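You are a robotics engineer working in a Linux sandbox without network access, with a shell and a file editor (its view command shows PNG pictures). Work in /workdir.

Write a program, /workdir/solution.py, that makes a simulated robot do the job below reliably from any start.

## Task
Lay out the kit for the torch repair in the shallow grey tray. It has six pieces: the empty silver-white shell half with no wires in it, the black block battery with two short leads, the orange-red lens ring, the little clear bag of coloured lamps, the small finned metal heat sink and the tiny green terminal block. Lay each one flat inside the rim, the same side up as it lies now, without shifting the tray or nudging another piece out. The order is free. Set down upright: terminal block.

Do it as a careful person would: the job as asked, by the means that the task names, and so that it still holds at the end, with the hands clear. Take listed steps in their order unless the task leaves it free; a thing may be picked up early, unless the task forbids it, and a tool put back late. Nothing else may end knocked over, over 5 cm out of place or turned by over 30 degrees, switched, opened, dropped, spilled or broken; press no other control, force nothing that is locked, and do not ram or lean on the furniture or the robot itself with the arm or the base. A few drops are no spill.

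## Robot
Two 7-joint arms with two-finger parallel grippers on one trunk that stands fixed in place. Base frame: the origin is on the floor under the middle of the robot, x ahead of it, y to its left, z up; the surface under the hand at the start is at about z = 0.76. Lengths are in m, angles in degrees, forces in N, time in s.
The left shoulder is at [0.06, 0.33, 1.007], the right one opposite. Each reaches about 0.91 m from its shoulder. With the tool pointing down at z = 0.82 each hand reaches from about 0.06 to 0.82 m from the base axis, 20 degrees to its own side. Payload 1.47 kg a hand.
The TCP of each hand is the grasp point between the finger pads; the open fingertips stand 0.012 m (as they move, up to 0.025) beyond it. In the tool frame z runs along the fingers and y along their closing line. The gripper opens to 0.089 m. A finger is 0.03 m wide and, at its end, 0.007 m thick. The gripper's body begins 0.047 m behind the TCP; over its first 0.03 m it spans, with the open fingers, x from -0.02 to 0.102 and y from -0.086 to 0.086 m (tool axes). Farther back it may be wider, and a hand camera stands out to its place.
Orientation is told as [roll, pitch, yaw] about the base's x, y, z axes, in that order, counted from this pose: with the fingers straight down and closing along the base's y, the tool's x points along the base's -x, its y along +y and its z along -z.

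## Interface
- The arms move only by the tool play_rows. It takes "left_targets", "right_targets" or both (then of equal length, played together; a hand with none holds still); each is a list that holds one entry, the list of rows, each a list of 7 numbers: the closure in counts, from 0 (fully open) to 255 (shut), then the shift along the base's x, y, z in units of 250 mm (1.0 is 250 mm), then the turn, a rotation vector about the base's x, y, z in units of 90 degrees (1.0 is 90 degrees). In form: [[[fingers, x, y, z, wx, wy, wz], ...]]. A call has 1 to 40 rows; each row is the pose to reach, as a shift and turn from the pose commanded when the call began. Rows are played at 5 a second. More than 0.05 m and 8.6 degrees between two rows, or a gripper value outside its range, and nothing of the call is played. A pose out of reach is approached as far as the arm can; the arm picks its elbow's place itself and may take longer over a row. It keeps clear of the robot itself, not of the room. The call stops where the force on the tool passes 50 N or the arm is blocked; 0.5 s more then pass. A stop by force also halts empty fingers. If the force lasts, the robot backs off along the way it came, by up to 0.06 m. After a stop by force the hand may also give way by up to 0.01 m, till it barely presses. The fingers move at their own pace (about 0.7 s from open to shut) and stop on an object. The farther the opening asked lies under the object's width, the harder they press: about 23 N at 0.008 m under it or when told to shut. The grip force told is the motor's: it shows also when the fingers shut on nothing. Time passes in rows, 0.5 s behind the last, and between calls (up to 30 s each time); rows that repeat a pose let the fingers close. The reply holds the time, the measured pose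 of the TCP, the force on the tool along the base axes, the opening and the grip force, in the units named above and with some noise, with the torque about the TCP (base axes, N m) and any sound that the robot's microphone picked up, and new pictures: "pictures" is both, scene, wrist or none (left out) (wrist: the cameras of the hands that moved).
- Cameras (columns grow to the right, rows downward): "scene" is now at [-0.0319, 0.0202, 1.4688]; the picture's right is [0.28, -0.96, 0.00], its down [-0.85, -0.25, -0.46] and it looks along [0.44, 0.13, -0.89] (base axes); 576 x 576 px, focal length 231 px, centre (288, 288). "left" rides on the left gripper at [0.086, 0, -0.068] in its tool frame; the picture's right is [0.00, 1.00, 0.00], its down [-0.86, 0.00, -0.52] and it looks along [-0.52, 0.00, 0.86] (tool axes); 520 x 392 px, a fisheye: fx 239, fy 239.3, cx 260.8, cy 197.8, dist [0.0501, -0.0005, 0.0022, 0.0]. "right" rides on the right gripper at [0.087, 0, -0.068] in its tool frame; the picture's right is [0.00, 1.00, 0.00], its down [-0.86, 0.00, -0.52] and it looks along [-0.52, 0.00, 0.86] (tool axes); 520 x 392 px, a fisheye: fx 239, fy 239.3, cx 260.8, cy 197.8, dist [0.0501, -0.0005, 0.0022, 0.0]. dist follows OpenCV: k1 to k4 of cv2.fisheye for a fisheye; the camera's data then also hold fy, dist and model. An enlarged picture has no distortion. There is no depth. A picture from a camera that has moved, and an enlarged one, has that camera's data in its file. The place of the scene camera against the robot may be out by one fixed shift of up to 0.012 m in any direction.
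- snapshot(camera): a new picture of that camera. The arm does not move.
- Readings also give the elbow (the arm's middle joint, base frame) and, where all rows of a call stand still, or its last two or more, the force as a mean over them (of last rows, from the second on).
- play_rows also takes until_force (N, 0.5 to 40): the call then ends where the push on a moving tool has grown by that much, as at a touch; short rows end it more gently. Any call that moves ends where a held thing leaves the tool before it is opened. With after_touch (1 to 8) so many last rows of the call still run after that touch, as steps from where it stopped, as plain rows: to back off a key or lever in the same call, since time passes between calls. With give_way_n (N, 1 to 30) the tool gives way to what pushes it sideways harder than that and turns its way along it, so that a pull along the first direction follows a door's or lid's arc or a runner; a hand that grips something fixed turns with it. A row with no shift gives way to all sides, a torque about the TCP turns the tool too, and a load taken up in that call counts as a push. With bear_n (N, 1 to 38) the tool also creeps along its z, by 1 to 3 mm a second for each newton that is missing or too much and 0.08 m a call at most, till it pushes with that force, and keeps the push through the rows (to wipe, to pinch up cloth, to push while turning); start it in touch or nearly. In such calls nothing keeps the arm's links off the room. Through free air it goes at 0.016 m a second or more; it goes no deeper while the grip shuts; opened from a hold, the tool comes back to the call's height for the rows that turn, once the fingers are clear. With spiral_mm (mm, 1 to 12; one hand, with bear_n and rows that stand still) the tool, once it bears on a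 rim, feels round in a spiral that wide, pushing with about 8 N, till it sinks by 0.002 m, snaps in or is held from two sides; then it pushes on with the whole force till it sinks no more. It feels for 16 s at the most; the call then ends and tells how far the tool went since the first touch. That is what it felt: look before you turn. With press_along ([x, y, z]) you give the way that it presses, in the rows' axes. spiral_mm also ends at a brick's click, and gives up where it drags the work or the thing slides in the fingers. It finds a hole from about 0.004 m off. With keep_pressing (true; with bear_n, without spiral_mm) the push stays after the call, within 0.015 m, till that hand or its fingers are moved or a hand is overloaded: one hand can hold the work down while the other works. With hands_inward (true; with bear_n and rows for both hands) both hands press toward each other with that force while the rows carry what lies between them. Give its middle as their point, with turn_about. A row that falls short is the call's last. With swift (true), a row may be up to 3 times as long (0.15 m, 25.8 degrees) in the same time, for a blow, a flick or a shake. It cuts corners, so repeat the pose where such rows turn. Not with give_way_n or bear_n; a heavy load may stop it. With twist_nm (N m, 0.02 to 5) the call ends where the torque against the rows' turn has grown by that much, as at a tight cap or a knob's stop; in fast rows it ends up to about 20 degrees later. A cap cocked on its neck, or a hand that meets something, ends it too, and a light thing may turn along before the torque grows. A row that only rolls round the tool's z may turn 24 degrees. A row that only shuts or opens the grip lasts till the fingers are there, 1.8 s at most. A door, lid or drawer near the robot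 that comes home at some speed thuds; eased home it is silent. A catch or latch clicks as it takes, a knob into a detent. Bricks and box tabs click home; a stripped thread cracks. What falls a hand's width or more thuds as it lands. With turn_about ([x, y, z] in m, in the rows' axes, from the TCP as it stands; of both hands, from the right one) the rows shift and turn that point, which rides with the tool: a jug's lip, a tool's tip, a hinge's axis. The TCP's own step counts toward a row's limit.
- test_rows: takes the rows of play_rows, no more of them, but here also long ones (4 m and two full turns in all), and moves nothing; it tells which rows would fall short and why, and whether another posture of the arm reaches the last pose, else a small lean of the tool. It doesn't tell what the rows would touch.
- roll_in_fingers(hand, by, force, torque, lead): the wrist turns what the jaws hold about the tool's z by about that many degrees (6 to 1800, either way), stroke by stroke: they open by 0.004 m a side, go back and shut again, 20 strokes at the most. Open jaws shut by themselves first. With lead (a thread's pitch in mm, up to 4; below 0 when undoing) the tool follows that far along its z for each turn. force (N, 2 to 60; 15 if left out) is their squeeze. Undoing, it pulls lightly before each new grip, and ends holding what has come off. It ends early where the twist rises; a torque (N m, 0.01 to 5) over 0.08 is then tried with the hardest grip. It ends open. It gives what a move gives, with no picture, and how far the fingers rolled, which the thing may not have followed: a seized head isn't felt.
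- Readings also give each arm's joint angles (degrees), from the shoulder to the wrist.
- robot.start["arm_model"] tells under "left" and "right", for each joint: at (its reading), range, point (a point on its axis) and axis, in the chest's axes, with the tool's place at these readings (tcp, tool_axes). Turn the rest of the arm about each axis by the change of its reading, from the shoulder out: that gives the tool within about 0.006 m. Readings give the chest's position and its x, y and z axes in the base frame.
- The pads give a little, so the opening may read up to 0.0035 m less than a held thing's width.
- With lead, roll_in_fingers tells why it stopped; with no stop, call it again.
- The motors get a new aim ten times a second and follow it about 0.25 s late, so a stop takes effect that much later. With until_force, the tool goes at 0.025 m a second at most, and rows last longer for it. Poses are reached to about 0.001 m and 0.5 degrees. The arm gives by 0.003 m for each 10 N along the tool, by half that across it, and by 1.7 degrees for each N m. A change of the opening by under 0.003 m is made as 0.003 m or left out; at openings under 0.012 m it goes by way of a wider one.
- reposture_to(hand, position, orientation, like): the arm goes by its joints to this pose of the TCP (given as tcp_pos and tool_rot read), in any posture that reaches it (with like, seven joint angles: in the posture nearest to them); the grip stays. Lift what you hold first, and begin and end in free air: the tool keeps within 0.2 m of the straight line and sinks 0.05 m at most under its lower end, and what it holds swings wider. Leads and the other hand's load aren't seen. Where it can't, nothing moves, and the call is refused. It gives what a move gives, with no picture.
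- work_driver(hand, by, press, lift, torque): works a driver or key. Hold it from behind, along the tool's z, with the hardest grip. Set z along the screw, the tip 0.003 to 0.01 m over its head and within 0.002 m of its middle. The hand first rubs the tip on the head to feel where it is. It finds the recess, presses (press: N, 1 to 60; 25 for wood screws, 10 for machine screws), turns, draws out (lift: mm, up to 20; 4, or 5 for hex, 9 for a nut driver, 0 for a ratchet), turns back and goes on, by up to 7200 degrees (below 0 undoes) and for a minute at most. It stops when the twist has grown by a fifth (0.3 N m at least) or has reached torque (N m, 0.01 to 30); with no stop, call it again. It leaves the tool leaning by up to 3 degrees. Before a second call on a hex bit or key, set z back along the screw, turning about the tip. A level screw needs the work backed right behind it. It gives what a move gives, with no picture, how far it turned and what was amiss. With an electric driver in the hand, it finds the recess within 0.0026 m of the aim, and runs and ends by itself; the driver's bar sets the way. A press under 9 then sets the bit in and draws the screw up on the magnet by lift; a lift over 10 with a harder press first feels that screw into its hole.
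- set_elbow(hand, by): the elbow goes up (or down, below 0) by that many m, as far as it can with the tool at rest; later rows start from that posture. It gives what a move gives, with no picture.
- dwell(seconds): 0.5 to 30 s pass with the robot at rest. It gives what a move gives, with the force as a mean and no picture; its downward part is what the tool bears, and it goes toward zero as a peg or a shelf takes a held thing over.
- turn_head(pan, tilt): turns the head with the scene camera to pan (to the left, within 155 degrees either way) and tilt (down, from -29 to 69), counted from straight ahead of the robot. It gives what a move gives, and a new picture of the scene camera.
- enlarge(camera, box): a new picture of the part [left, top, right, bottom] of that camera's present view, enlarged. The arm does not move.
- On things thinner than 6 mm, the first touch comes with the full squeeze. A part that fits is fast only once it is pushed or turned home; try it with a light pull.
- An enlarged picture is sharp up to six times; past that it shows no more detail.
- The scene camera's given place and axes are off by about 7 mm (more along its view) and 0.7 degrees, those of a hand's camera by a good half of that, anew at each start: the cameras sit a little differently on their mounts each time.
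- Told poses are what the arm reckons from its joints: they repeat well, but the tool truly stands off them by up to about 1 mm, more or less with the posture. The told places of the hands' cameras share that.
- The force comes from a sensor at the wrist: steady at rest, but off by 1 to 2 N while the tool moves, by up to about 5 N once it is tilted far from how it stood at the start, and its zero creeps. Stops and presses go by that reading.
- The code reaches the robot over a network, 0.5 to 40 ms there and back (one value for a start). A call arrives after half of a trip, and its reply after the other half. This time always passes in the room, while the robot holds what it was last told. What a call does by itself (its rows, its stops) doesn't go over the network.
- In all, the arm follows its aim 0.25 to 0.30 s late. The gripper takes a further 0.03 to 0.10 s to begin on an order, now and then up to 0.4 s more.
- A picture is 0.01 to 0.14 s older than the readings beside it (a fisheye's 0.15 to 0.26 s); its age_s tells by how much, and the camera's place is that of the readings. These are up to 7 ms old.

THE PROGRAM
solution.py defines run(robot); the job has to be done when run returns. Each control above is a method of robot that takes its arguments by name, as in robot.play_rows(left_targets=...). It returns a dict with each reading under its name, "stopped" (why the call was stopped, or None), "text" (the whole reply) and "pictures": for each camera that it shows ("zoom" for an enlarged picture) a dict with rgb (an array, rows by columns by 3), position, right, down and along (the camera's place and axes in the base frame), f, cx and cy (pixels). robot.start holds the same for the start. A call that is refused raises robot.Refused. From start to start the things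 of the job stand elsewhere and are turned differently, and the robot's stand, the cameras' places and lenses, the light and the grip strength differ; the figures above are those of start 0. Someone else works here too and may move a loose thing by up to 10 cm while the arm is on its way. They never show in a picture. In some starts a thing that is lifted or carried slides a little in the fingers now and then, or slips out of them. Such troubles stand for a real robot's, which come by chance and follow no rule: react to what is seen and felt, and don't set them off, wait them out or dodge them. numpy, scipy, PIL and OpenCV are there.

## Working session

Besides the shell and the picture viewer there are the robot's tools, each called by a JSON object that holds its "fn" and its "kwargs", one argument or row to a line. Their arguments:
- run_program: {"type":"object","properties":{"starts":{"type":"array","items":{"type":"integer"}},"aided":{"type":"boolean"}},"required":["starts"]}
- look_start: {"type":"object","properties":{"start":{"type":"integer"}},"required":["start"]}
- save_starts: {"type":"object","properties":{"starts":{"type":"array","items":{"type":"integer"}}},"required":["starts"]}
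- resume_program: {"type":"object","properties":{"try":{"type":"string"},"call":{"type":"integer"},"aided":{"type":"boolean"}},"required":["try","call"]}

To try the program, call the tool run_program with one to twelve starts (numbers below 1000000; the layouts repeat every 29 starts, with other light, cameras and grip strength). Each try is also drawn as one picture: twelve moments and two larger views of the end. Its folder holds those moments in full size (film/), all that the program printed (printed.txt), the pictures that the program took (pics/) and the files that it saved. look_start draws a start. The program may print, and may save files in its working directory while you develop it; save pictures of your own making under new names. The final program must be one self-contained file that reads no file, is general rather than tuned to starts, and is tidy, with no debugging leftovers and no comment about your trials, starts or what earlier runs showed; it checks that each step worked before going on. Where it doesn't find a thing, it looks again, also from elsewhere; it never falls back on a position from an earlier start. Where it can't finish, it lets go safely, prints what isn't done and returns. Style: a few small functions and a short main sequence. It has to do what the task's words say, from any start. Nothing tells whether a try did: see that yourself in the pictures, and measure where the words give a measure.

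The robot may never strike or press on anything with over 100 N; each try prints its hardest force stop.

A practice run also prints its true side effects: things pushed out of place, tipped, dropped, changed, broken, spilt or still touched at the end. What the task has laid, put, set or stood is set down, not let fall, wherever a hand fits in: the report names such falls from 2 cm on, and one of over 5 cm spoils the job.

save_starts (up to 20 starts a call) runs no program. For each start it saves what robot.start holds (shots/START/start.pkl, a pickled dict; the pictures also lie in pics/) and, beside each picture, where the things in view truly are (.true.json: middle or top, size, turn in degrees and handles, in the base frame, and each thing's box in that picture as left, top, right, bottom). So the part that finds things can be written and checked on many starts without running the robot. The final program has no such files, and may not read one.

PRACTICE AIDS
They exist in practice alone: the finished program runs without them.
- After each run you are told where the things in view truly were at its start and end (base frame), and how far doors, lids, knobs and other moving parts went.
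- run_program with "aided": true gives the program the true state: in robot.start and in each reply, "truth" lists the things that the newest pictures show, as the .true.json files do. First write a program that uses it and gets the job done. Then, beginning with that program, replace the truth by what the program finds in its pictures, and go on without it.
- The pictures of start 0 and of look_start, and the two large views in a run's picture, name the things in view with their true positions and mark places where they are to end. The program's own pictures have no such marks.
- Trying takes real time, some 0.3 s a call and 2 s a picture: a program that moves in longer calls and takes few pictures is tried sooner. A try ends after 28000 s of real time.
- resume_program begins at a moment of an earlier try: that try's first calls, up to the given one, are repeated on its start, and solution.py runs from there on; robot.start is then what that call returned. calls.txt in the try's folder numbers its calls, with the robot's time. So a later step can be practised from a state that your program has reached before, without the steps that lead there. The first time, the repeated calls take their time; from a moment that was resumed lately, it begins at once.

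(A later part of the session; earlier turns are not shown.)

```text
truly, at the start (base frame, m): lens ring middle [0.73, -0.013, 0.765], turned -90.0 degrees; parts tray top [0.44, 0.01, 0.764], turned -90.0 degrees; upper torch shell middle [0.281, 0.14, 0.771], turned 72.0 degrees; torch battery middle [0.443, -0.234, 0.77], turned 95.0 degrees; small parts bag middle [0.39, -0.141, 0.766], turned -125.0 degrees; used heat sink middle [0.269, -0.293, 0.766], turned 56.0 degrees; terminal block middle [0.38, -0.407, 0.766], turned 60.0 degrees; block battery middle [0.505, -0.329, 0.768], turned 82.0 degrees; glass fuse middle [0.506, -0.41, 0.763], turned -75.0 degrees; red probe middle [0.562, -0.366, 0.765], turned 90.0 degrees; parts tray middle [0.44, 0.01, 0.772], turned -90.0 degrees; torch reflector middle [0.611, -0.007, 0.777], turned -58.0 degrees; red clip jaw middle [0.63, 0.071, 0.767], turned to -0.0 degrees (shut 0.0, open 14.0); circuit board middle [0.605, -0.245, 0.767], turned -84.0 degrees; stylus middle [0.52, -0.151, 0.764], turned 75.0 degrees; black probe middle [0.612, -0.366, 0.766], turned 90.0 degrees
truly, at the end (base frame, m): lens ring middle [0.409, 0.061, 0.769], turned -67.0 degrees; parts tray top [0.441, 0.01, 0.764], turned -90.0 degrees; upper torch shell middle [0.472, 0.044, 0.775], turned 90.0 degrees; torch battery middle [0.402, -0.007, 0.774], turned -180.0 degrees; small parts bag middle [0.408, -0.05, 0.77], turned -90.0 degrees; used heat sink middle [0.49, -0.052, 0.77], turned 90.0 degrees; terminal block middle [0.453, -0.052, 0.77], turned 0.0 degrees; torch tail cap middle [0.57, 0.47, 0.844], turned -90.0 degrees; red probe lead middle [0.557, -0.548, 0.766]; cell tester sliding contact middle [0.59,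 0.645, 0.79], slid to 0.0 (shut 0.0, open 0.012); pocket torch middle [0.57, 0.47, 0.798], turned -90.0 degrees; glass fuse middle [0.506, -0.41, 0.763], turned -75.0 degrees; rechargeable cell middle [0.555, 0.742, 0.771], turned -91.0 degrees; cell tester middle [0.61, 0.605, 0.776], turned -90.0 degrees; rechargeable cell middle [0.555, 0.81, 0.771], turned -95.0 degrees; block battery middle [0.505, -0.329, 0.768], turned 82.0 degrees
truly, parts that move: red clip jaw turns from 0 (shut) to 14 (open) degrees: -0 at the start, -0 to -0 on the way, -0 at the end; pocket torch switch slides from 0 (shut) to 6 (open) mm: -0 at the start, -0 to -0 on the way, -0 at the end; cell tester sliding contact slides from 0 (shut) to 12 (open) mm: 0 at the start, 0 to 0 on the way, 0 at the end; volume knob turns from 0 (shut) to 270 (open) degrees: 70 at the start, 70 to 70 on the way, 70 at the end; bass knob turns from -135 (shut) to 135 (open) degrees: -0 at the start, -0 to -0 on the way, -0 at the end; treble knob turns from -135 (shut) to 135 (open) degrees: 50 at the start, 50 to 50 on the way, 50 at the end; phone power button slides from 0 (shut) to 0 (open) mm: -0 at the start, -0 to -0 on the way, -0 at the end; torch slide switch slides from 0 (shut) to 4 (open) mm: 0 at the start, 0 to 0 on the way, 0 at the end
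tray [0.441, 0.01, 0.772] -90.0
    right set [   0.455    -0.052     0.7854 -180.        0.    ] err [-0.0004 -0.0002  0.0049 -0.2     0.    ] w 0.0099 24.1 [0.0, -0.1, 0.8] [8.3, 20.7, 27.0, 125.2, -15.3, 37.2, 46.3] el 1.265 166.2 stopped in row 9 (right hand): the force on the tool changed by as much as was asked; the commanded pose now lies on the row's line, as far along as t []
    right open [   0.4546   -0.0522    0.7903 -180.2       0.    ] err [-0.0001  0.     -0.0001  0.      0.    ] w 0.0192 0.0 [0.3, 0.1, 0.3] [8.3, 20.7, 27.0, 125.2, -15.3, 37.2, 46.3] el 1.265 167.1  []
    right up [   0.4545   -0.0522    0.8252 -180.2       0.    ] err [-0.0003 -0.0001  0.0002  0.      0.    ] w 0.0192 0.0 [0.3, 0.0, 0.2] [6.9, 16.0, 28.8, 124.5, -11.4, 41.9, 43.6] el 1.276 168.3  []
    right up [   0.4542   -0.0523    0.8454 -180.2       0.    ] err [ 0.0002  0.0006 -0.0005  0.     -0.3   ] w 0.0888 0.0 [0.2, 0.0, 0.2] [6.3, 13.8, 29.6, 123.4, -9.2, 45.1, 42.0] el 1.2811 169.5  []
  TRUTH terminal block [0.453, -0.052, 0.77] 0.0 0 [0.764, 0.777] in tray [0.062 0.012] tray [0.441, 0.01, 0.772] -90.0
    right tray [   0.441    0.01     0.95  -180.2      0.   ] err [ 0.0007 -0.0002 -0.0004  0.      0.    ] w 0.0888 0.1 [0.5, 0.1, -0.1] [11.1, 10.4, 32.7, 109.0, -6.5, 62.7, 46.7] el 1.2873 170.9  []
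    right rise [   0.4417    0.0098    0.95   -180.2       0.    ] err [0.     0.     0.0012 0.     0.    ] w 0.0888 0.0 [0.3, 0.1, 0.0] [10.8, 10.0, 32.8, 109.2, -5.9, 62.3, 46.1] el 1.2879 171.7  []
   park right [   0.2997   -0.6004    1.0502 -150.2       0.1   ] [-45.4, -23.0, -2.5, 125.8, -0.9, 77.1, -77.3] 174.8 None
  TRUTH upper torch shell [0.472, 0.044, 0.775] 90.0 0 [0.764, 0.787] in tray [-0.034  0.031] tray [0.441, 0.01, 0.764] -90.0
  TRUTH lens ring [0.409, 0.061, 0.769] -67.0 0 [0.764, 0.775] in tray [-0.051 -0.032] tray [0.441, 0.01, 0.764] -90.0
  TRUTH small parts bag [0.408, -0.05, 0.77] -90.0 0 [0.764, 0.776] in tray [ 0.06  -0.033] tray [0.441, 0.01, 0.764] -90.0
  TRUTH torch battery [0.402, -0.007, 0.774] -180.0 0 [0.764, 0.784] in tray [ 0.017 -0.039] tray [0.441, 0.01, 0.764] -90.0
  TRUTH used heat sink [0.49, -0.052, 0.77] 90.0 0 [0.764, 0.777] in tray [0.062 0.049] tray [0.441, 0.01, 0.764] -90.0
  TRUTH terminal block [0.453, -0.052, 0.77] 0.0 0 [0.764, 0.777] in tray [0.062 0.012] tray [0.441, 0.01, 0.764] -90.0
-
-
-
-
-
-
-
-
-
-
-
-
-
-
-
-
-
-
-
-
-
-
-
-
-
-
-
-
-
-
-
-
-
-
-
-
-
-
-
-
-
-
-
-
-
-
-
-
-
-
-
-
-
-
-
-
-
-
-
-

start 12: the program ran to its end; ended at 173 s after 177 calls; force stops 0; side effects: none; picture: runs/009_start12/film.png
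truly, at the start (base frame, m): lens ring middle [0.73, 0.037, 0.765], turned -90.0 degrees; parts tray top [0.44, 0.06, 0.764], turned -90.0 degrees; upper torch shell middle [0.262, 0.275, 0.771], turned 169.0 degrees; torch battery middle [0.306, -0.024, 0.77], turned 137.0 degrees; small parts bag middle [0.317, 0.083, 0.766], turned -22.0 degrees; used heat sink middle [0.463, -0.119, 0.766], turned -122.0 degrees; terminal block middle [0.402, -0.208, 0.766], turned 7.0 degrees; black probe middle [0.612, -0.316, 0.766], turned 90.0 degrees; red probe middle [0.562, -0.316, 0.765], turned 90.0 degrees; circuit board middle [0.605, -0.195, 0.767], turned -84.0 degrees; block battery middle [0.505, -0.279, 0.768], turned 82.0 degrees; volume knob middle [0.558, 0.314, 0.771], turned to 70.0 degrees (shut 0.0, open 270.0); bass knob middle [0.554, 0.333, 0.771], turned to -0.0 degrees (shut -135.0, open 135.0); treble knob middle [0.549, 0.352, 0.771], turned to 50.0 degrees (shut -135.0, open 135.0); glass fuse middle [0.506, -0.36, 0.763], turned -75.0 degrees; phone middle [0.601, 0.236, 0.764], turned -78.0 degrees
truly, at the end (base frame, m): lens ring middle [0.408, 0.112, 0.769], turned -75.0 degrees; parts tray top [0.441, 0.06, 0.764], turned -90.0 degrees; upper torch shell middle [0.474, 0.095, 0.775], turned 90.0 degrees; torch battery middle [0.403, 0.043, 0.774], turned 180.0 degrees; small parts bag middle [0.407, 0.001, 0.77], turned -90.0 degrees; used heat sink middle [0.488, -0.001, 0.77], turned -90.0 degrees; terminal block middle [0.456, -0.001, 0.77], turned 0.0 degrees; torch tail cap middle [0.57, 0.52, 0.844], turned -90.0 degrees; pocket torch middle [0.57, 0.52, 0.798], turned -90.0 degrees; red probe lead middle [0.557, -0.498,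 0.766]; cell tester sliding contact middle [0.59, 0.695, 0.79], slid to 0.0 (shut 0.0, open 0.012); cell tester middle [0.61, 0.655, 0.776], turned -90.0 degrees; rechargeable cell middle [0.555, 0.792, 0.771], turned -91.0 degrees; glass fuse middle [0.506, -0.36, 0.763], turned -75.0 degrees; screw jar middle [0.66, -0.82, 0.939], turned -90.0 degrees; treble knob middle [0.549, 0.352, 0.771], turned to 50.0 degrees (shut -135.0, open 135.0)
truly, parts that move: volume knob turns from 0 (shut) to 270 (open) degrees: 70 at the start, 70 to 70 on the way, 70 at the end; bass knob turns from -135 (shut) to 135 (open) degrees: -0 at the start, -0 to -0 on the way, -0 at the end; treble knob turns from -135 (shut) to 135 (open) degrees: 50 at the start, 50 to 50 on the way, 50 at the end; pocket torch switch slides from 0 (shut) to 6 (open) mm: -0 at the start, -0 to -0 on the way, -0 at the end; cell tester sliding contact slides from 0 (shut) to 12 (open) mm: 0 at the start, 0 to 0 on the way, 0 at the end; red clip jaw turns from 0 (shut) to 14 (open) degrees: -0 at the start, -0 to -0 on the way, -0 at the end; small black clip jaw turns from 0 (shut) to 14 (open) degrees: -0 at the start, -0 to -0 on the way, -0 at the end; torch slide switch slides from 0 (shut) to 4 (open) mm: 0 at the start, 0 to 0 on the way, 0 at the end
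.06, 0.772] -90.0
    right set [   0.455    -0.002     0.7854 -180.        0.    ] err [-0.0001  0.0006  0.0049 -0.2     0.    ] w 0.01 19.8 [0.2, 0.4, 0.1] [8.9, 27.1, 32.2, 117.5, -21.7, 41.1, 55.1] el 1.2471 163.9 stopped in row 9 (right hand): the force on the tool changed by as much as was asked; the commanded pose now lies on the row's line, as far along as t []
    right open [   0.4549   -0.0014    0.7903 -180.2       0.    ] err [ 0.     -0.0008 -0.0001  0.      0.1   ] w 0.0192 0.1 [0.0, 0.4, 0.0] [8.8, 27.0, 32.2, 117.7, -21.7, 41.0, 55.0] el 1.2479 164.9  []
    right up [   0.4549   -0.0022    0.8252 -180.2       0.1   ] err [ 0.0001 -0.0003 -0.0005  0.      0.    ] w 0.0192 0.1 [0.1, 0.2, -0.4] [7.2, 22.8, 34.4, 117.1, -18.0, 45.2, 52.5] el 1.2599 166.1  []
    right up [   0.455    -0.0025    0.8447 -180.2       0.1   ] err [-0.0001  0.0007  0.0007  0.3     0.1   ] w 0.0888 0.0 [-0.5, 0.1, -0.6] [6.4, 20.5, 35.5, 116.4, -16.0, 47.6, 50.9] el 1.2668 167.1  []
  TRUTH terminal block [0.456, -0.001, 0.77] 0.0 0 [0.764, 0.777] in tray [0.061 0.015] tray [0.441, 0.06, 0.772] -90.0
    right tray [   0.441    0.06     0.95  -179.9      0.   ] err [-0.0002 -0.001  -0.0001 -0.2     0.    ] w 0.0888 0.0 [-0.2, 0.1, -0.1] [12.2, 18.4, 38.2, 100.7, -12.4, 65.2, 54.2] el 1.2721 168.5  []
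    right rise [   0.4408    0.059     0.95   -180.1       0.    ] err [-0.0001  0.0002 -0.0002  0.1     0.    ] w 0.0888 0.0 [-0.1, 0.2, -0.2] [12.1, 18.5, 38.2, 100.7, -12.4, 65.2, 54.2] el 1.2721 169.4  []
   park right [   0.2998   -0.6       1.0495 -150.2       0.    ] [-45.2, -23.1, -2.6, 125.9, -1.0, 77.1, -77.2] 172.9 None
  TRUTH upper torch shell [0.474, 0.095, 0.775] 90.0 0 [0.764, 0.787] in tray [-0.035  0.033] tray [0.441, 0.06, 0.764] -90.0
  TRUTH lens ring [0.408, 0.112, 0.769] -75.0 0 [0.764, 0.775] in tray [-0.052 -0.033] tray [0.441, 0.06, 0.764] -90.0
  TRUTH small parts bag [0.407, 0.001, 0.77] -90.0 0 [0.764, 0.776] in tray [ 0.059 -0.034] tray [0.441, 0.06, 0.764] -90.0
  TRUTH torch battery [0.403, 0.043, 0.774] 180.0 0 [0.764, 0.784] in tray [ 0.017 -0.038] tray [0.441, 0.06, 0.764] -90.0
  TRUTH used heat sink [0.488, -0.001, 0.77] -90.0 0 [0.764, 0.777] in tray [0.061 0.047] tray [0.441, 0.06, 0.764] -90.0
  TRUTH terminal block [0.456, -0.001, 0.77] 0.0 0 [0.764, 0.777] in tray [0.061 0.015] tray [0.441, 0.06, 0.764] -90.0
-
-
-
-
-
-
-
-
-
-
-
-
-
-
-
-
-
-
-
-
-
-
-
-
-
-
-
-
-
-
-
-
-
-
-
-
-
-
-
-
-
-
-
-
-
-
-
-
-
-
-
-
-
-
-
-
-
-
-
-

start 13: the program ran to its end; ended at 136 s after 152 calls; force stops 0; side effects: none; picture: runs/009_start13/film.png
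truly, at the start (base frame, m): lens ring middle [0.73, 0.037, 0.765], turned -90.0 degrees; parts tray top [0.403, 0.084, 0.764], turned -6.0 degrees; upper torch shell middle [0.287, 0.442, 0.771], turned 11.0 degrees; torch battery middle [0.368, -0.162, 0.77], turned -63.0 degrees; small parts bag middle [0.4, -0.321, 0.766], turned -76.0 degrees; used heat sink middle [0.346, -0.051, 0.766], turned 167.0 degrees; terminal block middle [0.228, -0.224, 0.766], turned 117.0 degrees; phone middle [0.601, 0.236, 0.764], turned -78.0 degrees; black test lead middle [0.7, 0.254, 0.765]; small black clip jaw middle [0.685, 0.143, 0.767], turned to -0.0 degrees (shut 0.0, open 14.0); red clip jaw middle [0.63, 0.121, 0.767], turned to -0.0 degrees (shut 0.0, open 14.0); red torch lead middle [0.65, 0.094, 0.775]; volume knob middle [0.558, 0.314, 0.771], turned to 70.0 degrees (shut 0.0, open 270.0); amplifier middle [0.607, 0.345, 0.77], turned 102.0 degrees; bass knob middle [0.554, 0.333, 0.771], turned to -0.0 degrees (shut -135.0, open 135.0); black lamp wire middle [0.639, 0.063, 0.782]
truly, at the end (base frame, m): lens ring middle [0.352, 0.057, 0.769], turned -163.0 degrees; parts tray top [0.407, 0.085, 0.764], turned -6.0 degrees; upper torch shell middle [0.387, 0.124, 0.775], turned -6.0 degrees; torch battery middle [0.421, 0.044, 0.774], turned -96.0 degrees; small parts bag middle [0.464, 0.047, 0.77], turned -6.0 degrees; used heat sink middle [0.474, 0.126, 0.77], turned 174.0 degrees; terminal block middle [0.228, -0.224, 0.766], turned 117.0 degrees; torch tail cap middle [0.57, 0.52, 0.844], turned -90.0 degrees; pocket torch middle [0.57, 0.52, 0.798], turned -90.0 degrees; red probe lead middle [0.557, -0.498, 0.766]; cell tester sliding contact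 middle [0.59, 0.695, 0.79], slid to 0.0 (shut 0.0, open 0.012); cell tester middle [0.61, 0.655, 0.776], turned -90.0 degrees; rechargeable cell middle [0.555, 0.792, 0.771], turned -91.0 degrees; screw jar lid middle [0.66, -0.82, 0.979], turned -90.0 degrees; glass fuse middle [0.506, -0.36, 0.763], turned -75.0 degrees; screw jar middle [0.66, -0.82, 0.939], turned -90.0 degrees
truly, parts that move: small black clip jaw turns from 0 (shut) to 14 (open) degrees: -0 at the start, -0 to -0 on the way, -0 at the end; red clip jaw turns from 0 (shut) to 14 (open) degrees: -0 at the start, -0 to -0 on the way, -0 at the end; volume knob turns from 0 (shut) to 270 (open) degrees: 70 at the start, 70 to 70 on the way, 70 at the end; bass knob turns from -135 (shut) to 135 (open) degrees: -0 at the start, -0 to -0 on the way, -0 at the end; pocket torch switch slides from 0 (shut) to 6 (open) mm: -0 at the start, -0 to -0 on the way, -0 at the end; cell tester sliding contact slides from 0 (shut) to 12 (open) mm: 0 at the start, 0 to 0 on the way, 0 at the end; treble knob turns from -135 (shut) to 135 (open) degrees: 50 at the start, 50 to 50 on the way, 50 at the end; large black clip jaw turns from 0 (shut) to 14 (open) degrees: -0 at the start, -0 to -0 on the way, -0 at the end
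ray [0.403, 0.085, 0.772] -6.0
    right set [  0.4661   0.0924   0.785  -96.       0.    ] err [-0.0002 -0.0006  0.0034  0.1     0.3   ] w 0.0016 0.1 [0.2, -0.4, 0.6] [20.0, 39.1, 30.8, 98.8, -25.1, 48.9, -22.2] el 1.2061 128.1 stopped in row 9 (right hand): the force on the tool changed by as much as was asked; the commanded pose now lies on the row's line, as far along as t []
    right open [  0.4659   0.0918   0.7884 -95.9      0.3   ] err [0.     0.0001 0.0005 0.     0.    ] w 0.0103 0.0 [0.3, -0.2, 1.3] [20.0, 39.0, 30.8, 98.8, -25.1, 49.0, -22.2] el 1.2061 129.2  []
    right up [  0.4659   0.0919   0.8239 -95.9      0.3   ] err [-0.0002  0.0001 -0.0005 -0.1     0.    ] w 0.0103 0.0 [0.4, -0.1, 0.1] [19.0, 35.6, 32.4, 98.2, -22.8, 52.7, -23.5] el 1.219 130.3  []
    right up [  0.4657   0.092    0.8434 -96.       0.3   ] err [-0.0002  0.0003 -0.0001  0.1    -0.5   ] w 0.0888 0.1 [0.5, -0.1, 0.3] [18.9, 34.1, 33.0, 96.9, -21.9, 55.6, -24.1] el 1.2249 131.6  []
  TRUTH terminal block [0.228, -0.224, 0.766] 117.0 0 [0.76, 0.773] in tray [-0.1457 -0.326 ] tray [0.407, 0.085, 0.772] -6.0
    right tray [  0.407   0.085   0.95  -95.9     0.   ] err [-0.0002 -0.0008 -0.0008 -0.1     0.2   ] w 0.0888 0.0 [0.9, -0.4, -0.5] [15.4, 17.5, 39.1, 102.1, -12.0, 64.5, -25.6] el 1.2738 133.0  []
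    right rise [  0.4068   0.0842   0.95   -96.       0.2   ] err [0.0001 0.0003 0.0012 0.     0.    ] w 0.0888 0.1 [0.2, -0.2, 0.3] [15.4, 17.6, 39.1, 101.7, -12.0, 64.8, -25.6] el 1.2738 133.8  []
   park right [   0.301    -0.5999    1.0498 -149.9       0.1   ] [-45.1, -22.8, -2.7, 125.6, -1.0, 77.2, -77.4] 136.5 None
  TRUTH upper torch shell [0.387, 0.124, 0.775] -6.0 0 [0.764, 0.787] in tray [-0.024   0.0367] tray [0.407, 0.085, 0.764] -6.0
  TRUTH lens ring [0.352, 0.057, 0.769] -163.0 0 [0.764, 0.775] in tray [-0.0518 -0.0336] tray [0.407, 0.085, 0.764] -6.0
  TRUTH small parts bag [0.464, 0.047, 0.77] -6.0 0 [0.764, 0.776] in tray [ 0.0607 -0.0318] tray [0.407, 0.085, 0.764] -6.0
  TRUTH torch battery [0.421, 0.044, 0.774] -96.0 0 [0.764, 0.784] in tray [ 0.0182 -0.0393] tray [0.407, 0.085, 0.764] -6.0
  TRUTH used heat sink [0.474, 0.126, 0.77] 174.0 0 [0.764, 0.777] in tray [0.0623 0.0478] tray [0.407, 0.085, 0.764] -6.0
  TRUTH terminal block [0.228, -0.224, 0.766] 117.0 0 [0.76, 0.773] in tray [-0.1457 -0.326 ] tray [0.407, 0.085, 0.764] -6.0
-
-
-
-
-
-
-
-
-
-
-
-
-
-
-
-
-
-
-
-
-
-
-
-
-
-
-
-
-
-
-
-
-
-
-
-
-
-
-
-
-
-
-
-
-
-
-
-
-
-
-
-
-
-
-
-
-
-
-
-

start 14: the program ran to its end; ended at 152 s after 151 calls; force stops 0; side effects: none; picture: runs/009_start14/film.png
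truly, at the start (base frame, m): lens ring middle [0.73, 0.087, 0.765], turned -90.0 degrees; parts tray top [0.289, 0.122, 0.764], turned -85.0 degrees; upper torch shell middle [0.471, 0.424, 0.771], turned -150.0 degrees; torch battery middle [0.384, -0.246, 0.77], turned 14.0 degrees; small parts bag middle [0.276, -0.055, 0.766], turned -93.0 degrees; used heat sink middle [0.261, -0.146, 0.766], turned 87.0 degrees; terminal block middle [0.463, -0.308, 0.766], turned 57.0 degrees; block battery middle [0.505, -0.229, 0.768], turned 82.0 degrees; stylus middle [0.52, -0.051, 0.764], turned 75.0 degrees; glass fuse middle [0.506, -0.31, 0.763], turned -75.0 degrees; circuit board middle [0.605, -0.145, 0.767], turned -84.0 degrees; red probe middle [0.562, -0.266, 0.765], turned 90.0 degrees; parts tray middle [0.289, 0.122, 0.772], turned -85.0 degrees; black probe middle [0.612, -0.266, 0.766], turned 90.0 degrees; volume knob middle [0.558, 0.364, 0.771], turned to 70.0 degrees (shut 0.0, open 270.0); bass knob middle [0.554, 0.383, 0.771], turned to -0.0 degrees (shut -135.0, open 135.0)
truly, at the end (base frame, m): lens ring middle [0.253, 0.171, 0.769], turned -66.0 degrees; parts tray top [0.29, 0.122, 0.764], turned -85.0 degrees; upper torch shell middle [0.325, 0.149, 0.775], turned -85.0 degrees; torch battery middle [0.267, 0.121, 0.774], turned 5.0 degrees; small parts bag middle [0.261, 0.06, 0.77], turned -85.0 degrees; used heat sink middle [0.343, 0.064, 0.77], turned 95.0 degrees; terminal block middle [0.309, 0.061, 0.77], turned 5.0 degrees; torch tail cap middle [0.57, 0.57, 0.844], turned -90.0 degrees; pocket torch middle [0.57, 0.57, 0.798], turned -90.0 degrees; screw jar lid middle [0.66, -0.77, 0.979], turned -90.0 degrees; red probe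 lead middle [0.557, -0.448, 0.766]; cell tester sliding contact middle [0.59, 0.745, 0.79], slid to 0.0 (shut 0.0, open 0.012); screw jar middle [0.66, -0.77, 0.939], turned -90.0 degrees; cell tester middle [0.61, 0.705, 0.776], turned -90.0 degrees; rechargeable cell middle [0.555, 0.842, 0.771], turned -91.0 degrees
truly, parts that move: volume knob turns from 0 (shut) to 270 (open) degrees: 70 at the start, 70 to 70 on the way, 70 at the end; bass knob turns from -135 (shut) to 135 (open) degrees: -0 at the start, -0 to -0 on the way, -0 at the end; pocket torch switch slides from 0 (shut) to 6 (open) mm: -0 at the start, -0 to -0 on the way, -0 at the end; cell tester sliding contact slides from 0 (shut) to 12 (open) mm: 0 at the start, 0 to 0 on the way, 0 at the end; treble knob turns from -135 (shut) to 135 (open) degrees: 50 at the start, 50 to 50 on the way, 50 at the end; red clip jaw turns from 0 (shut) to 14 (open) degrees: -0 at the start, -0 to -0 on the way, -0 at the end; torch slide switch slides from 0 (shut) to 4 (open) mm: 0 at the start, 0 to 0 on the way, 0 at the end
0.122, 0.772] -85.0
    right set [   0.3094    0.0615    0.7854 -175.        0.    ] err [ 0.0002 -0.0002  0.0053  0.2     0.1   ] w 0.0099 21.3 [-0.8, 0.2, 0.3] [39.6, 16.5, 17.8, 129.5, -8.9, 35.1, 58.8] el 1.2741 142.3 stopped in row 10 (right hand): the force on the tool changed by as much as was asked; the commanded pose now lies on the row's line, as far along as  []
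    right open [   0.3096    0.0613    0.7907 -174.8       0.1   ] err [ 0.0003 -0.0002 -0.0002 -0.1     0.    ] w 0.0191 0.0 [-0.4, 0.0, 0.1] [39.3, 16.3, 17.9, 129.9, -8.5, 34.4, 58.4] el 1.274 143.1  []
    right up [   0.3099    0.0611    0.8255 -174.9       0.1   ] err [-0.0005  0.      0.0002  0.      0.    ] w 0.0191 0.0 [-0.2, -0.4, -0.1] [38.7, 11.7, 19.0, 128.8, -6.1, 40.3, 56.9] el 1.284 144.3  []
    right up [   0.3094    0.0611    0.8457 -174.9       0.1   ] err [-0.0001  0.0009  0.0002  0.      0.1   ] w 0.0889 0.1 [0.1, -0.3, -0.4] [38.4, 9.3, 19.4, 127.8, -4.7, 43.4, 55.9] el 1.2881 145.7  []
  TRUTH terminal block [0.309, 0.061, 0.77] 5.0 0 [0.764, 0.777] in tray [0.0624 0.0136] tray [0.29, 0.122, 0.772] -85.0
    right tray [   0.29     0.122    0.95  -174.9      0.   ] err [-0.0003 -0.0008 -0.0006  0.      0.2   ] w 0.0889 0.0 [0.0, -0.2, 0.2] [41.9, 8.4, 22.4, 110.4, -3.8, 61.8, 60.7] el 1.2901 147.1  []
    right rise [   0.2897    0.1212    0.95   -174.9       0.2   ] err [0.0002 0.0002 0.0007 0.     0.    ] w 0.0889 0.1 [-0.5, -0.3, -0.4] [41.8, 8.3, 22.4, 110.3, -3.8, 61.9, 60.7] el 1.29 148.0  []
   park right [   0.2995   -0.6001    1.0504 -150.2      -0.1   ] [-45.4, -23.0, -2.4, 125.8, -1.1, 77.3, -77.2] 151.7 None
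  TRUTH upper torch shell [0.325, 0.149, 0.775] -85.0 0 [0.764, 0.787] in tray [-0.0238  0.0372] tray [0.29, 0.122, 0.764] -85.0
  TRUTH lens ring [0.253, 0.171, 0.769] -66.0 0 [0.764, 0.775] in tray [-0.052  -0.0326] tray [0.29, 0.122, 0.764] -85.0
  TRUTH small parts bag [0.261, 0.06, 0.77] -85.0 0 [0.764, 0.776] in tray [ 0.0592 -0.0343] tray [0.29, 0.122, 0.764] -85.0
  TRUTH torch battery [0.267, 0.121, 0.774] 5.0 0 [0.764, 0.784] in tray [-0.001 -0.023] tray [0.29, 0.122, 0.764] -85.0
  TRUTH used heat sink [0.343, 0.064, 0.77] 95.0 0 [0.764, 0.777] in tray [0.0624 0.0477] tray [0.29, 0.122, 0.764] -85.0
  TRUTH terminal block [0.309, 0.061, 0.77] 5.0 0 [0.764, 0.777] in tray [0.0624 0.0136] tray [0.29, 0.122, 0.764] -85.0
-
-
-
-
-
-
-
-
-
-
-
-
-
-
-
-
-
-
-
-
-
-
-
-
-
-
-
-
-
-
-
-
-
-
-
-
-
-
-
-
-
-
-
-
-
-
-
-
-
-
-
-
-
-
-
-
-
-
-
-
```

```bash
cd /workdir && ls && cat aided.py && cat dv.py
```

```text
aided.py
base_explore.txt
dv.py
pics
runs
shots
solution.py
start0
tab.py
v
import pickle
import numpy as np
from scipy.spatial.transform import Rotation as Rot

np.set_printoptions(suppress=True)
TABLE=0.76; FLOOR=0.764; FULL=0.0888
DOWN=Rot.from_matrix(np.diag([-1.,1,-1]))
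LOG=[]; TRUTH={}
def note(tag,r):
    for t in r.get('truth',[]):
        if 'centre' in t and 'size' in t: TRUTH[t['name']]=t
        if 'top' in t and t['name']=='parts tray': TRUTH[t['name']]=dict(t,centre=t['top'])
    if r.get('pictures'):
        LOG.append(dict(tag=tag,cams=list(r['pictures']),truth=dict(TRUTH),seen=[t['name'] for t in r.get('truth',[])],arms={h:dict(a.state) for h,a in ARMS.items()}))
    return r
ARMS={}
def wrap(a,p=360): return (a+p/2)%p-p/2
def turn(yaw,lean=0): return Rot.from_euler('xyz',[0,lean,yaw],degrees=True)
def rot2(a):
    c,s=np.cos(np.radians(a)),np.sin(np.radians(a)); return np.array([[c,-s],[s,c]])
def tip(w): return 0.0255-0.055+np.sqrt(0.055**2-((w-0.017)/2)**2)
def project(c,p):
    d=np.asarray(p)-c['position']; x,y,z=d@c['right'],d@c['down'],d@c['along']
    if c.get('model')=='fisheye':
        r=np.hypot(x,y)+1e-12; t=np.arctan2(r,z); k=c['dist']; td=t*(1+k[0]*t**2+k[1]*t**4+k[2]*t**6)
        return c['cx']+c['f']*td*x/r, c['cy']+c['fy']*td*y/r
    return c['cx']+c['f']*x/z, c['cy']+c['f']*y/z
class Arm:
    def __init__(s,robot,side):
        s.robot,s.side=robot,side; s.sign=1 if side=='left' else -1
        s.opening=FULL; s.yaw=0; s.read(robot.start); ARMS[side]=s
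    def read(s,r):
        s.state={k[len(s.side)+1:]:v for k,v in r.items() if k.startswith(s.side+'_')}
        s.pos=np.array(s.state['tcp_pos']); e=s.state['tool_rot']
        s.rot=Rot.from_euler('xyz',e,degrees=True); s.yaw+=wrap(e[2]-s.yaw); s.width=s.state['width']
        s.pose=np.array([*s.pos,s.yaw,e[1]]); s.reply=r
    def bearing(s,p): return np.degrees(np.arctan2(p[1]-0.33*s.sign,p[0]-0.06))
    def rows(s,path):
        g=float(np.clip(255*(1-s.opening/FULL),0,255))
        out=[]
        for p in path:
            w=(turn(*p[3:])*s.rot.inv()).as_rotvec(degrees=True)
            if abs(p[3]-s.yaw)>90 and w[2]*(p[3]-s.yaw)<0: w=w*(1-360/np.linalg.norm(w))
            out.append([g,*map(float,(p[:3]-s.pos)/0.25),*map(float,w/90)])
        return [out]
    def path(s,poses,step,deg):
        out=[]; a=s.pose
        for b in map(np.array,poses):
            n=int(max(1,np.ceil(np.linalg.norm((b-a)[:3])/step),np.ceil(np.linalg.norm((b-a)[3:])/deg)))
            o=np.array([.06,.33*s.sign])
            pa,pb=[np.array([np.hypot(*(p[:2]-o)),np.radians(s.bearing(p)),*p[2:]]) for p in (a,b)]
            n=int(max(n,np.ceil(np.linalg.norm((pb-pa)[:3]*[1,max(pa[0],pb[0]),1])/step)))
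            for i in range(n):
                q=pa+(pb-pa)*(i+1)/n; out.append(np.array([o[0]+q[0]*np.cos(q[1]),o[1]+q[0]*np.sin(q[1]),*q[2:]]))
            a=b
        return out
    def move(s,*poses,opening=None,step=0.04,tag='',**k):
        if opening is not None: s.opening=opening
        path=s.path(poses or [s.pose],step,7.5)
        for i in range(0,len(path),22):
            kk=dict(k)
            if i+22<len(path): kk.pop('pictures',None)
            r=s.robot.play_rows(**{s.side+'_targets':s.rows(path[i:i+22])},**kk); s.read(r); note(tag,r)
            s.yaw=path[min(i+21,len(path)-1)][3] if not r['stopped'] else s.yaw; s.read(r)
            if r['stopped']: break
        print('   ',s.side,tag,np.round(path[-1],4),'err',np.round(s.pose-path[-1],4),'w',s.width,s.state['grip_force'],s.state['contact_force'],s.state['joint angles'],'el',s.state['elbow'][2],r['time_s'],(r['stopped'] or '')[:150],[l for l in r['text'].split('\n') if 'sound' in l or 'heard' in l])
        return r['stopped']
    def reaches(s,*poses):
        r=s.robot.test_rows(**{s.side+'_targets':s.rows(s.path(poses,.15,45))})
        if 'every row is in reach' not in r['text']: print('   test',r['text'])
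        return 'every row is in reach' in r['text']
    def park(s):
        s.move([*s.pos[:2],max(s.pos[2],0.95),s.yaw,s.pose[4]],opening=FULL,tag='rise')
        r=s.robot.reposture_to(hand=s.side,position=[0.3,0.6*s.sign,1.05],orientation=[0,0,150*s.sign],like=[-48,-18,0,124,0,75,-74])
        s.yaw=150*s.sign; s.read(r); print('   park',s.side,s.pose,s.state['joint angles'],r['time_s'],r['stopped'])
    def look(s,tag,p,half):
        r=note(tag,s.robot.snapshot(camera=s.side)); c=r['pictures'][s.side]
        u,v=project(c,p); u=np.clip(u,half,520-half); v=np.clip(v,half,392-half)
        note(tag,s.robot.enlarge(camera=s.side,box=[int(u-half),int(v-half),int(u+half),int(v+half)]))
# name: grasp point, closing direction, width, height, slot(u,v), closing direction in the tray
P={'upper torch shell':((-.005,.002),90,.039,.023,(-.030,.0345),90),
   'lens ring':((0,0),0,.05,.011,(-.052,-.033),0),
   'small parts bag':((0,0),0,.034,.012,(.060,-.033),0),
   'torch battery':((-.008,-.0095),90,.0215,.02,(.008,-.031),0),
   'used heat sink':((0,0),0,.022,.013,(.062,.048),0),
   'terminal block':((0,0),90,.01,.013,(.062,.014),0)}
def at(xy,z,yaw,lean,w):
    R=turn(yaw,lean)*DOWN; l=np.radians(lean)
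    o=R.apply([-0.009*min(1,lean/15),0,tip(w)])
    return np.array([xy[0]-o[0],xy[1]-o[1],z+tip(w)*np.cos(l)+0.015*np.sin(l),yaw,lean])
def tray():
    for t in TRUTH.values():
        if t['name']=='parts tray': return t
def plan(name,arms,tr):
    g,cd,w,h,slot,sd=P[name]; t=TRUTH[name]
    xy=np.array(t['centre'][:2])+rot2(t['yaw'])@g
    to=np.array(tr[:2])+rot2(tr[2])@slot
    opts=[]
    for a in arms:
        b=a.bearing(xy); dist=np.hypot(xy[0]-.06,xy[1]-.33*a.sign)
        if name=='lens ring': ys=[b+180*a.sign]; lean=float(np.clip(np.degrees(np.arcsin(np.clip((dist-0.67)/.28,0,1))),0,35))
        else: ys=[t['yaw']+cd-90+k*180 for k in range(-3,4)]; lean=0
        for y in ys:
            r1=a.sign*(y-b)
            for y2 in [tr[2]+sd-90+k*180 for k in range(-4,5)]:
                r2=a.sign*(y2-a.bearing(to))
                if 35<r1<325 and 35<r2<325: opts.append((dist*1000+(1000 if dist<.215 else 0)+.3*abs(r1-120)+.3*abs(y2-y),a,y,y2,lean))
    for c,a,y,y2,lean in sorted(opts,key=lambda o:o[0]):
        for o in arms:
            if o is not a and o.pos[1]*o.sign<.59: o.park()
        if a.reaches(at(xy,TABLE+.15,y,lean,w),at(xy,TABLE,y,lean,w),at(xy,TABLE+.05,y,lean,w),at(to,TABLE+.05,y2,lean,w),at(to,TABLE,y2,lean,w),at(to,TABLE+.08,y2,lean,w)): return a,xy,y,y2,lean
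def show(name):
    t=TRUTH[name]; tr=TRUTH['parts tray']
    print('  TRUTH',name,t['centre'],t['yaw'],t['tilt'],t['foot_top_z'],'in tray',np.round(rot2(-tr['yaw'])@(np.array(t['centre'][:2])-tr['centre'][:2]),4),'tray',tr['centre'],tr['yaw'])
def survey(robot,tag):
    r=note(tag,robot.turn_head(pan=0,tilt=58)); c=r['pictures']['scene']
    for x,ys in ((.33,(-.38,-.13,.13,.38,.6)),(.55,(-.33,-.05,.25,.55)),(.78,(-.2,.15))):
        for y in ys:
            u,v=project(c,[x,y,TABLE]); note(tag,robot.enlarge(camera='scene',box=[int(u-56),int(v-56),int(u+56),int(v+56)]))
def do(robot,name,arms):
    g,cd,w,h,slot,sd=P[name]
    def trp():
        t=TRUTH['parts tray']; return [*t['centre'][:2],t['yaw']]
    for k in range(4):
        show(name)
        a,xy,y,y2,lean=plan(name,arms,trp())
        for o in arms:
            if o is not a and o.pos[1]*o.sign<.59: o.park()
        wo=w+.014
        far=np.linalg.norm(a.pos[:2]-xy)>.11 or abs(a.yaw-y)>30
        a.move(*([[*a.pos[:2],max(a.pos[2],.88),a.yaw,a.pose[4]],at(xy,TABLE+.11,y,lean,w)] if far else []),at(xy,TABLE+.048,y,lean,w),opening=FULL,tag='hover')
        a.look('pre:'+name,[*xy,TABLE+h/2],130 if 'shell' in name else 80)
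        t=TRUTH[name]
        if np.linalg.norm(np.array(t['centre'][:2])+rot2(t['yaw'])@g-xy)>.002: print('  MOVED'); continue
        a.move(at(xy,TABLE+h+.008,y,lean,wo),opening=wo,tag='near:'+name)
        a.look('near:'+name,[*xy,TABLE+h/2],130 if 'shell' in name else 80)
        t=TRUTH[name]
        if np.linalg.norm(np.array(t['centre'][:2])+rot2(t['yaw'])@g-xy)<.002: break
        print('  MOVED late'); a.move(a.pose+[0,0,.03,0,0])
    a.move(at(xy,TABLE-.003,y,lean,wo),until_force=3,tag='down',step=.004)
    dz=a.pos[2]-at(xy,TABLE,y,lean,wo)[2]
    a.move(at(xy,TABLE+dz+.001,y,lean,w),tag='back')
    a.move(opening=w-.008,tag='shut:'+name); show(name)
    w=a.width; H=.048 if name in('lens ring','upper torch shell') else .036
    tr=trp(); to=np.array(tr[:2])+rot2(tr[2])@slot
    st=a.move(at(xy,TABLE+H,y,lean,w),step=.012,tag='lift:'+name,pictures='wrist'); show(name)
    if not st: st=a.move(at(to,TABLE+H,y2,lean,w),step=.03,tag='carry')
    if not st:
        a.look('held:'+name,a.pos+[0,0,-.02],130 if 'shell' in name else 80); show(name)
        st=a.move(at(to,FLOOR-.004,y2,lean,w),until_force=3,tag='set',step=.004)
    if st and 'force' not in st:
        print('  LOST',name,a.pos[2]); a.move(a.pose+[0,0,.04,0,0],opening=FULL,tag='lost',pictures='both'); a.look('lost:'+name,[*a.pos[:2],TABLE],110); show(name); return False
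    a.move(opening=w+.009,tag='open')
    a.move(a.pose+[0,0,.035,0,0],step=.012,tag='up')
    a.move(a.pose+[0,0,.02,0,0],opening=FULL,tag='up')
    a.look('post:'+name,[*to,FLOOR+h/2],130 if 'shell' in name else 80); show(name)
    if name in ('lens ring','terminal block'):
        tr=trp(); a.move([tr[0],tr[1],.95,a.yaw,0],tag='tray'); a.look('tray',[tr[0],tr[1],FLOOR],170)
    return True
def run(robot):
    arms=[Arm(robot,'left'),Arm(robot,'right')]
    note('start',robot.start)
    try:
        for a in arms: a.park()
        survey(robot,'survey')
        for name in P:
            print(name)
            for k in range(3):
                if do(robot,name,arms): break
        for a in arms:
            if a.pos[1]*a.sign<.59: a.park()
        r=note('end',robot.snapshot(camera='scene')); u,v=project(r['pictures']['scene'],TRUTH['parts tray']['centre'])
        note('end',robot.enlarge(camera='scene',box=[int(u-56),int(v-56),int(u+56),int(v+56)]))
        for name in P: show(name)
    finally:
        pickle.dump(LOG,open('log.pkl','wb'))
        print('\n'.join(['-']*60))
import numpy as np, cv2, json, glob, pickle
def load(f):
    c=json.load(open(f[:-4]+'.json')); c={k:(np.array(v) if isinstance(v,list) else v) for k,v in c.items()}
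    c['rgb']=cv2.imread(f)[...,::-1].copy(); return c
def proj(c,p):
    d=np.asarray(p)-c['position']; x,y,z=d@c['right'],d@c['down'],d@c['along']
    if c.get('model')=='fisheye':
        r=np.hypot(x,y)+1e-12; t=np.arctan2(r,z); k=c['dist']; td=t*(1+k[0]*t**2+k[1]*t**4+k[2]*t**6)
        return c['cx']+c['f']*td*x/r, c['cy']+c['fy']*td*y/r
    return c['cx']+c['f']*x/z, c['cy']+c['f']*y/z
def ortho(c,ctr,yaw,z,half,res,grid=False):
    n=int(round(half/res)); a=np.arange(-n,n+1)*res
    U,V=np.meshgrid(a,-a); cs,sn=np.cos(np.radians(yaw)),np.sin(np.radians(yaw))
    P=np.stack([ctr[0]+U*cs-V*sn,ctr[1]+U*sn+V*cs,np.full_like(U,z)],-1)
    u,v=proj(c,P)
    im=cv2.remap(c['rgb'],(u-.5).astype('f4'),(v-.5).astype('f4'),cv2.INTER_LINEAR)
    if grid:
        for k in np.arange(-0.2,0.2,0.01):
            for l in np.arange(-0.2,0.2,0.01):
                cv2.circle(im,(int(round(n+k/res)),int(round(n+l/res))),2 if abs(k)<1e-6 or abs(l)<1e-6 else 1,(0,255,255),-1)
    return im
def save(f,im): cv2.imwrite(f,np.ascontiguousarray(im[...,::-1]))
def tile(ims,n):
    h=max(i.shape[0] for i in ims); w=max(i.shape[1] for i in ims)
    ims=[np.pad(i if i.ndim==3 else np.dstack([i]*3),((0,h-i.shape[0]+2),(0,w-i.shape[1]+2),(0,0))) for i in ims]
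    ims+=[ims[0]*0]*(-len(ims)%n)
    return np.vstack([np.hstack(ims[i:i+n]) for i in range(0,len(ims),n)])
```

```bash
cd /workdir && ls runs && ls runs/009_start2 runs/009_start2/pics | head -40 && tail -n 40 runs/009_start2/printed.txt | cut -c1-220
```

```text
002_start1
004_start0
005_start0
006_start0
007_start0
008_start1
008_start10
008_start11
008_start12
008_start2
008_start3
008_start4
008_start5
008_start6
008_start7
008_start8
008_start9
009_start1
009_start11
009_start12
009_start13
009_start14
009_start2
009_start5
009_start8
runs/009_start2:
calls.txt
film
film.png
log.pkl
pics
printed.txt
solution.py

runs/009_start2/pics:
000_left.json
000_left.png
000_right.json
000_right.png
000_scene.json
000_scene.png
006_scene.json
006_scene.png
007_zoom.json
007_zoom.png
008_zoom.json
008_zoom.png
009_zoom.json
009_zoom.png
010_zoom.json
010_zoom.png
011_zoom.json
011_zoom.png
012_zoom.json
012_zoom.png
013_zoom.json
013_zoom.png
014_zoom.json
014_zoom.png
015_zoom.json
015_zoom.png
016_zoom.json
016_zoom.png
017_zoom.json
017_zoom.png
-
-
-
-
-
-
-
-
-
-
-
-
-
-
-
-
-
-
-
-
-
-
-
-
-
-
-
-
-
-
-
-
-
-
-
-
-
-
-
-
```

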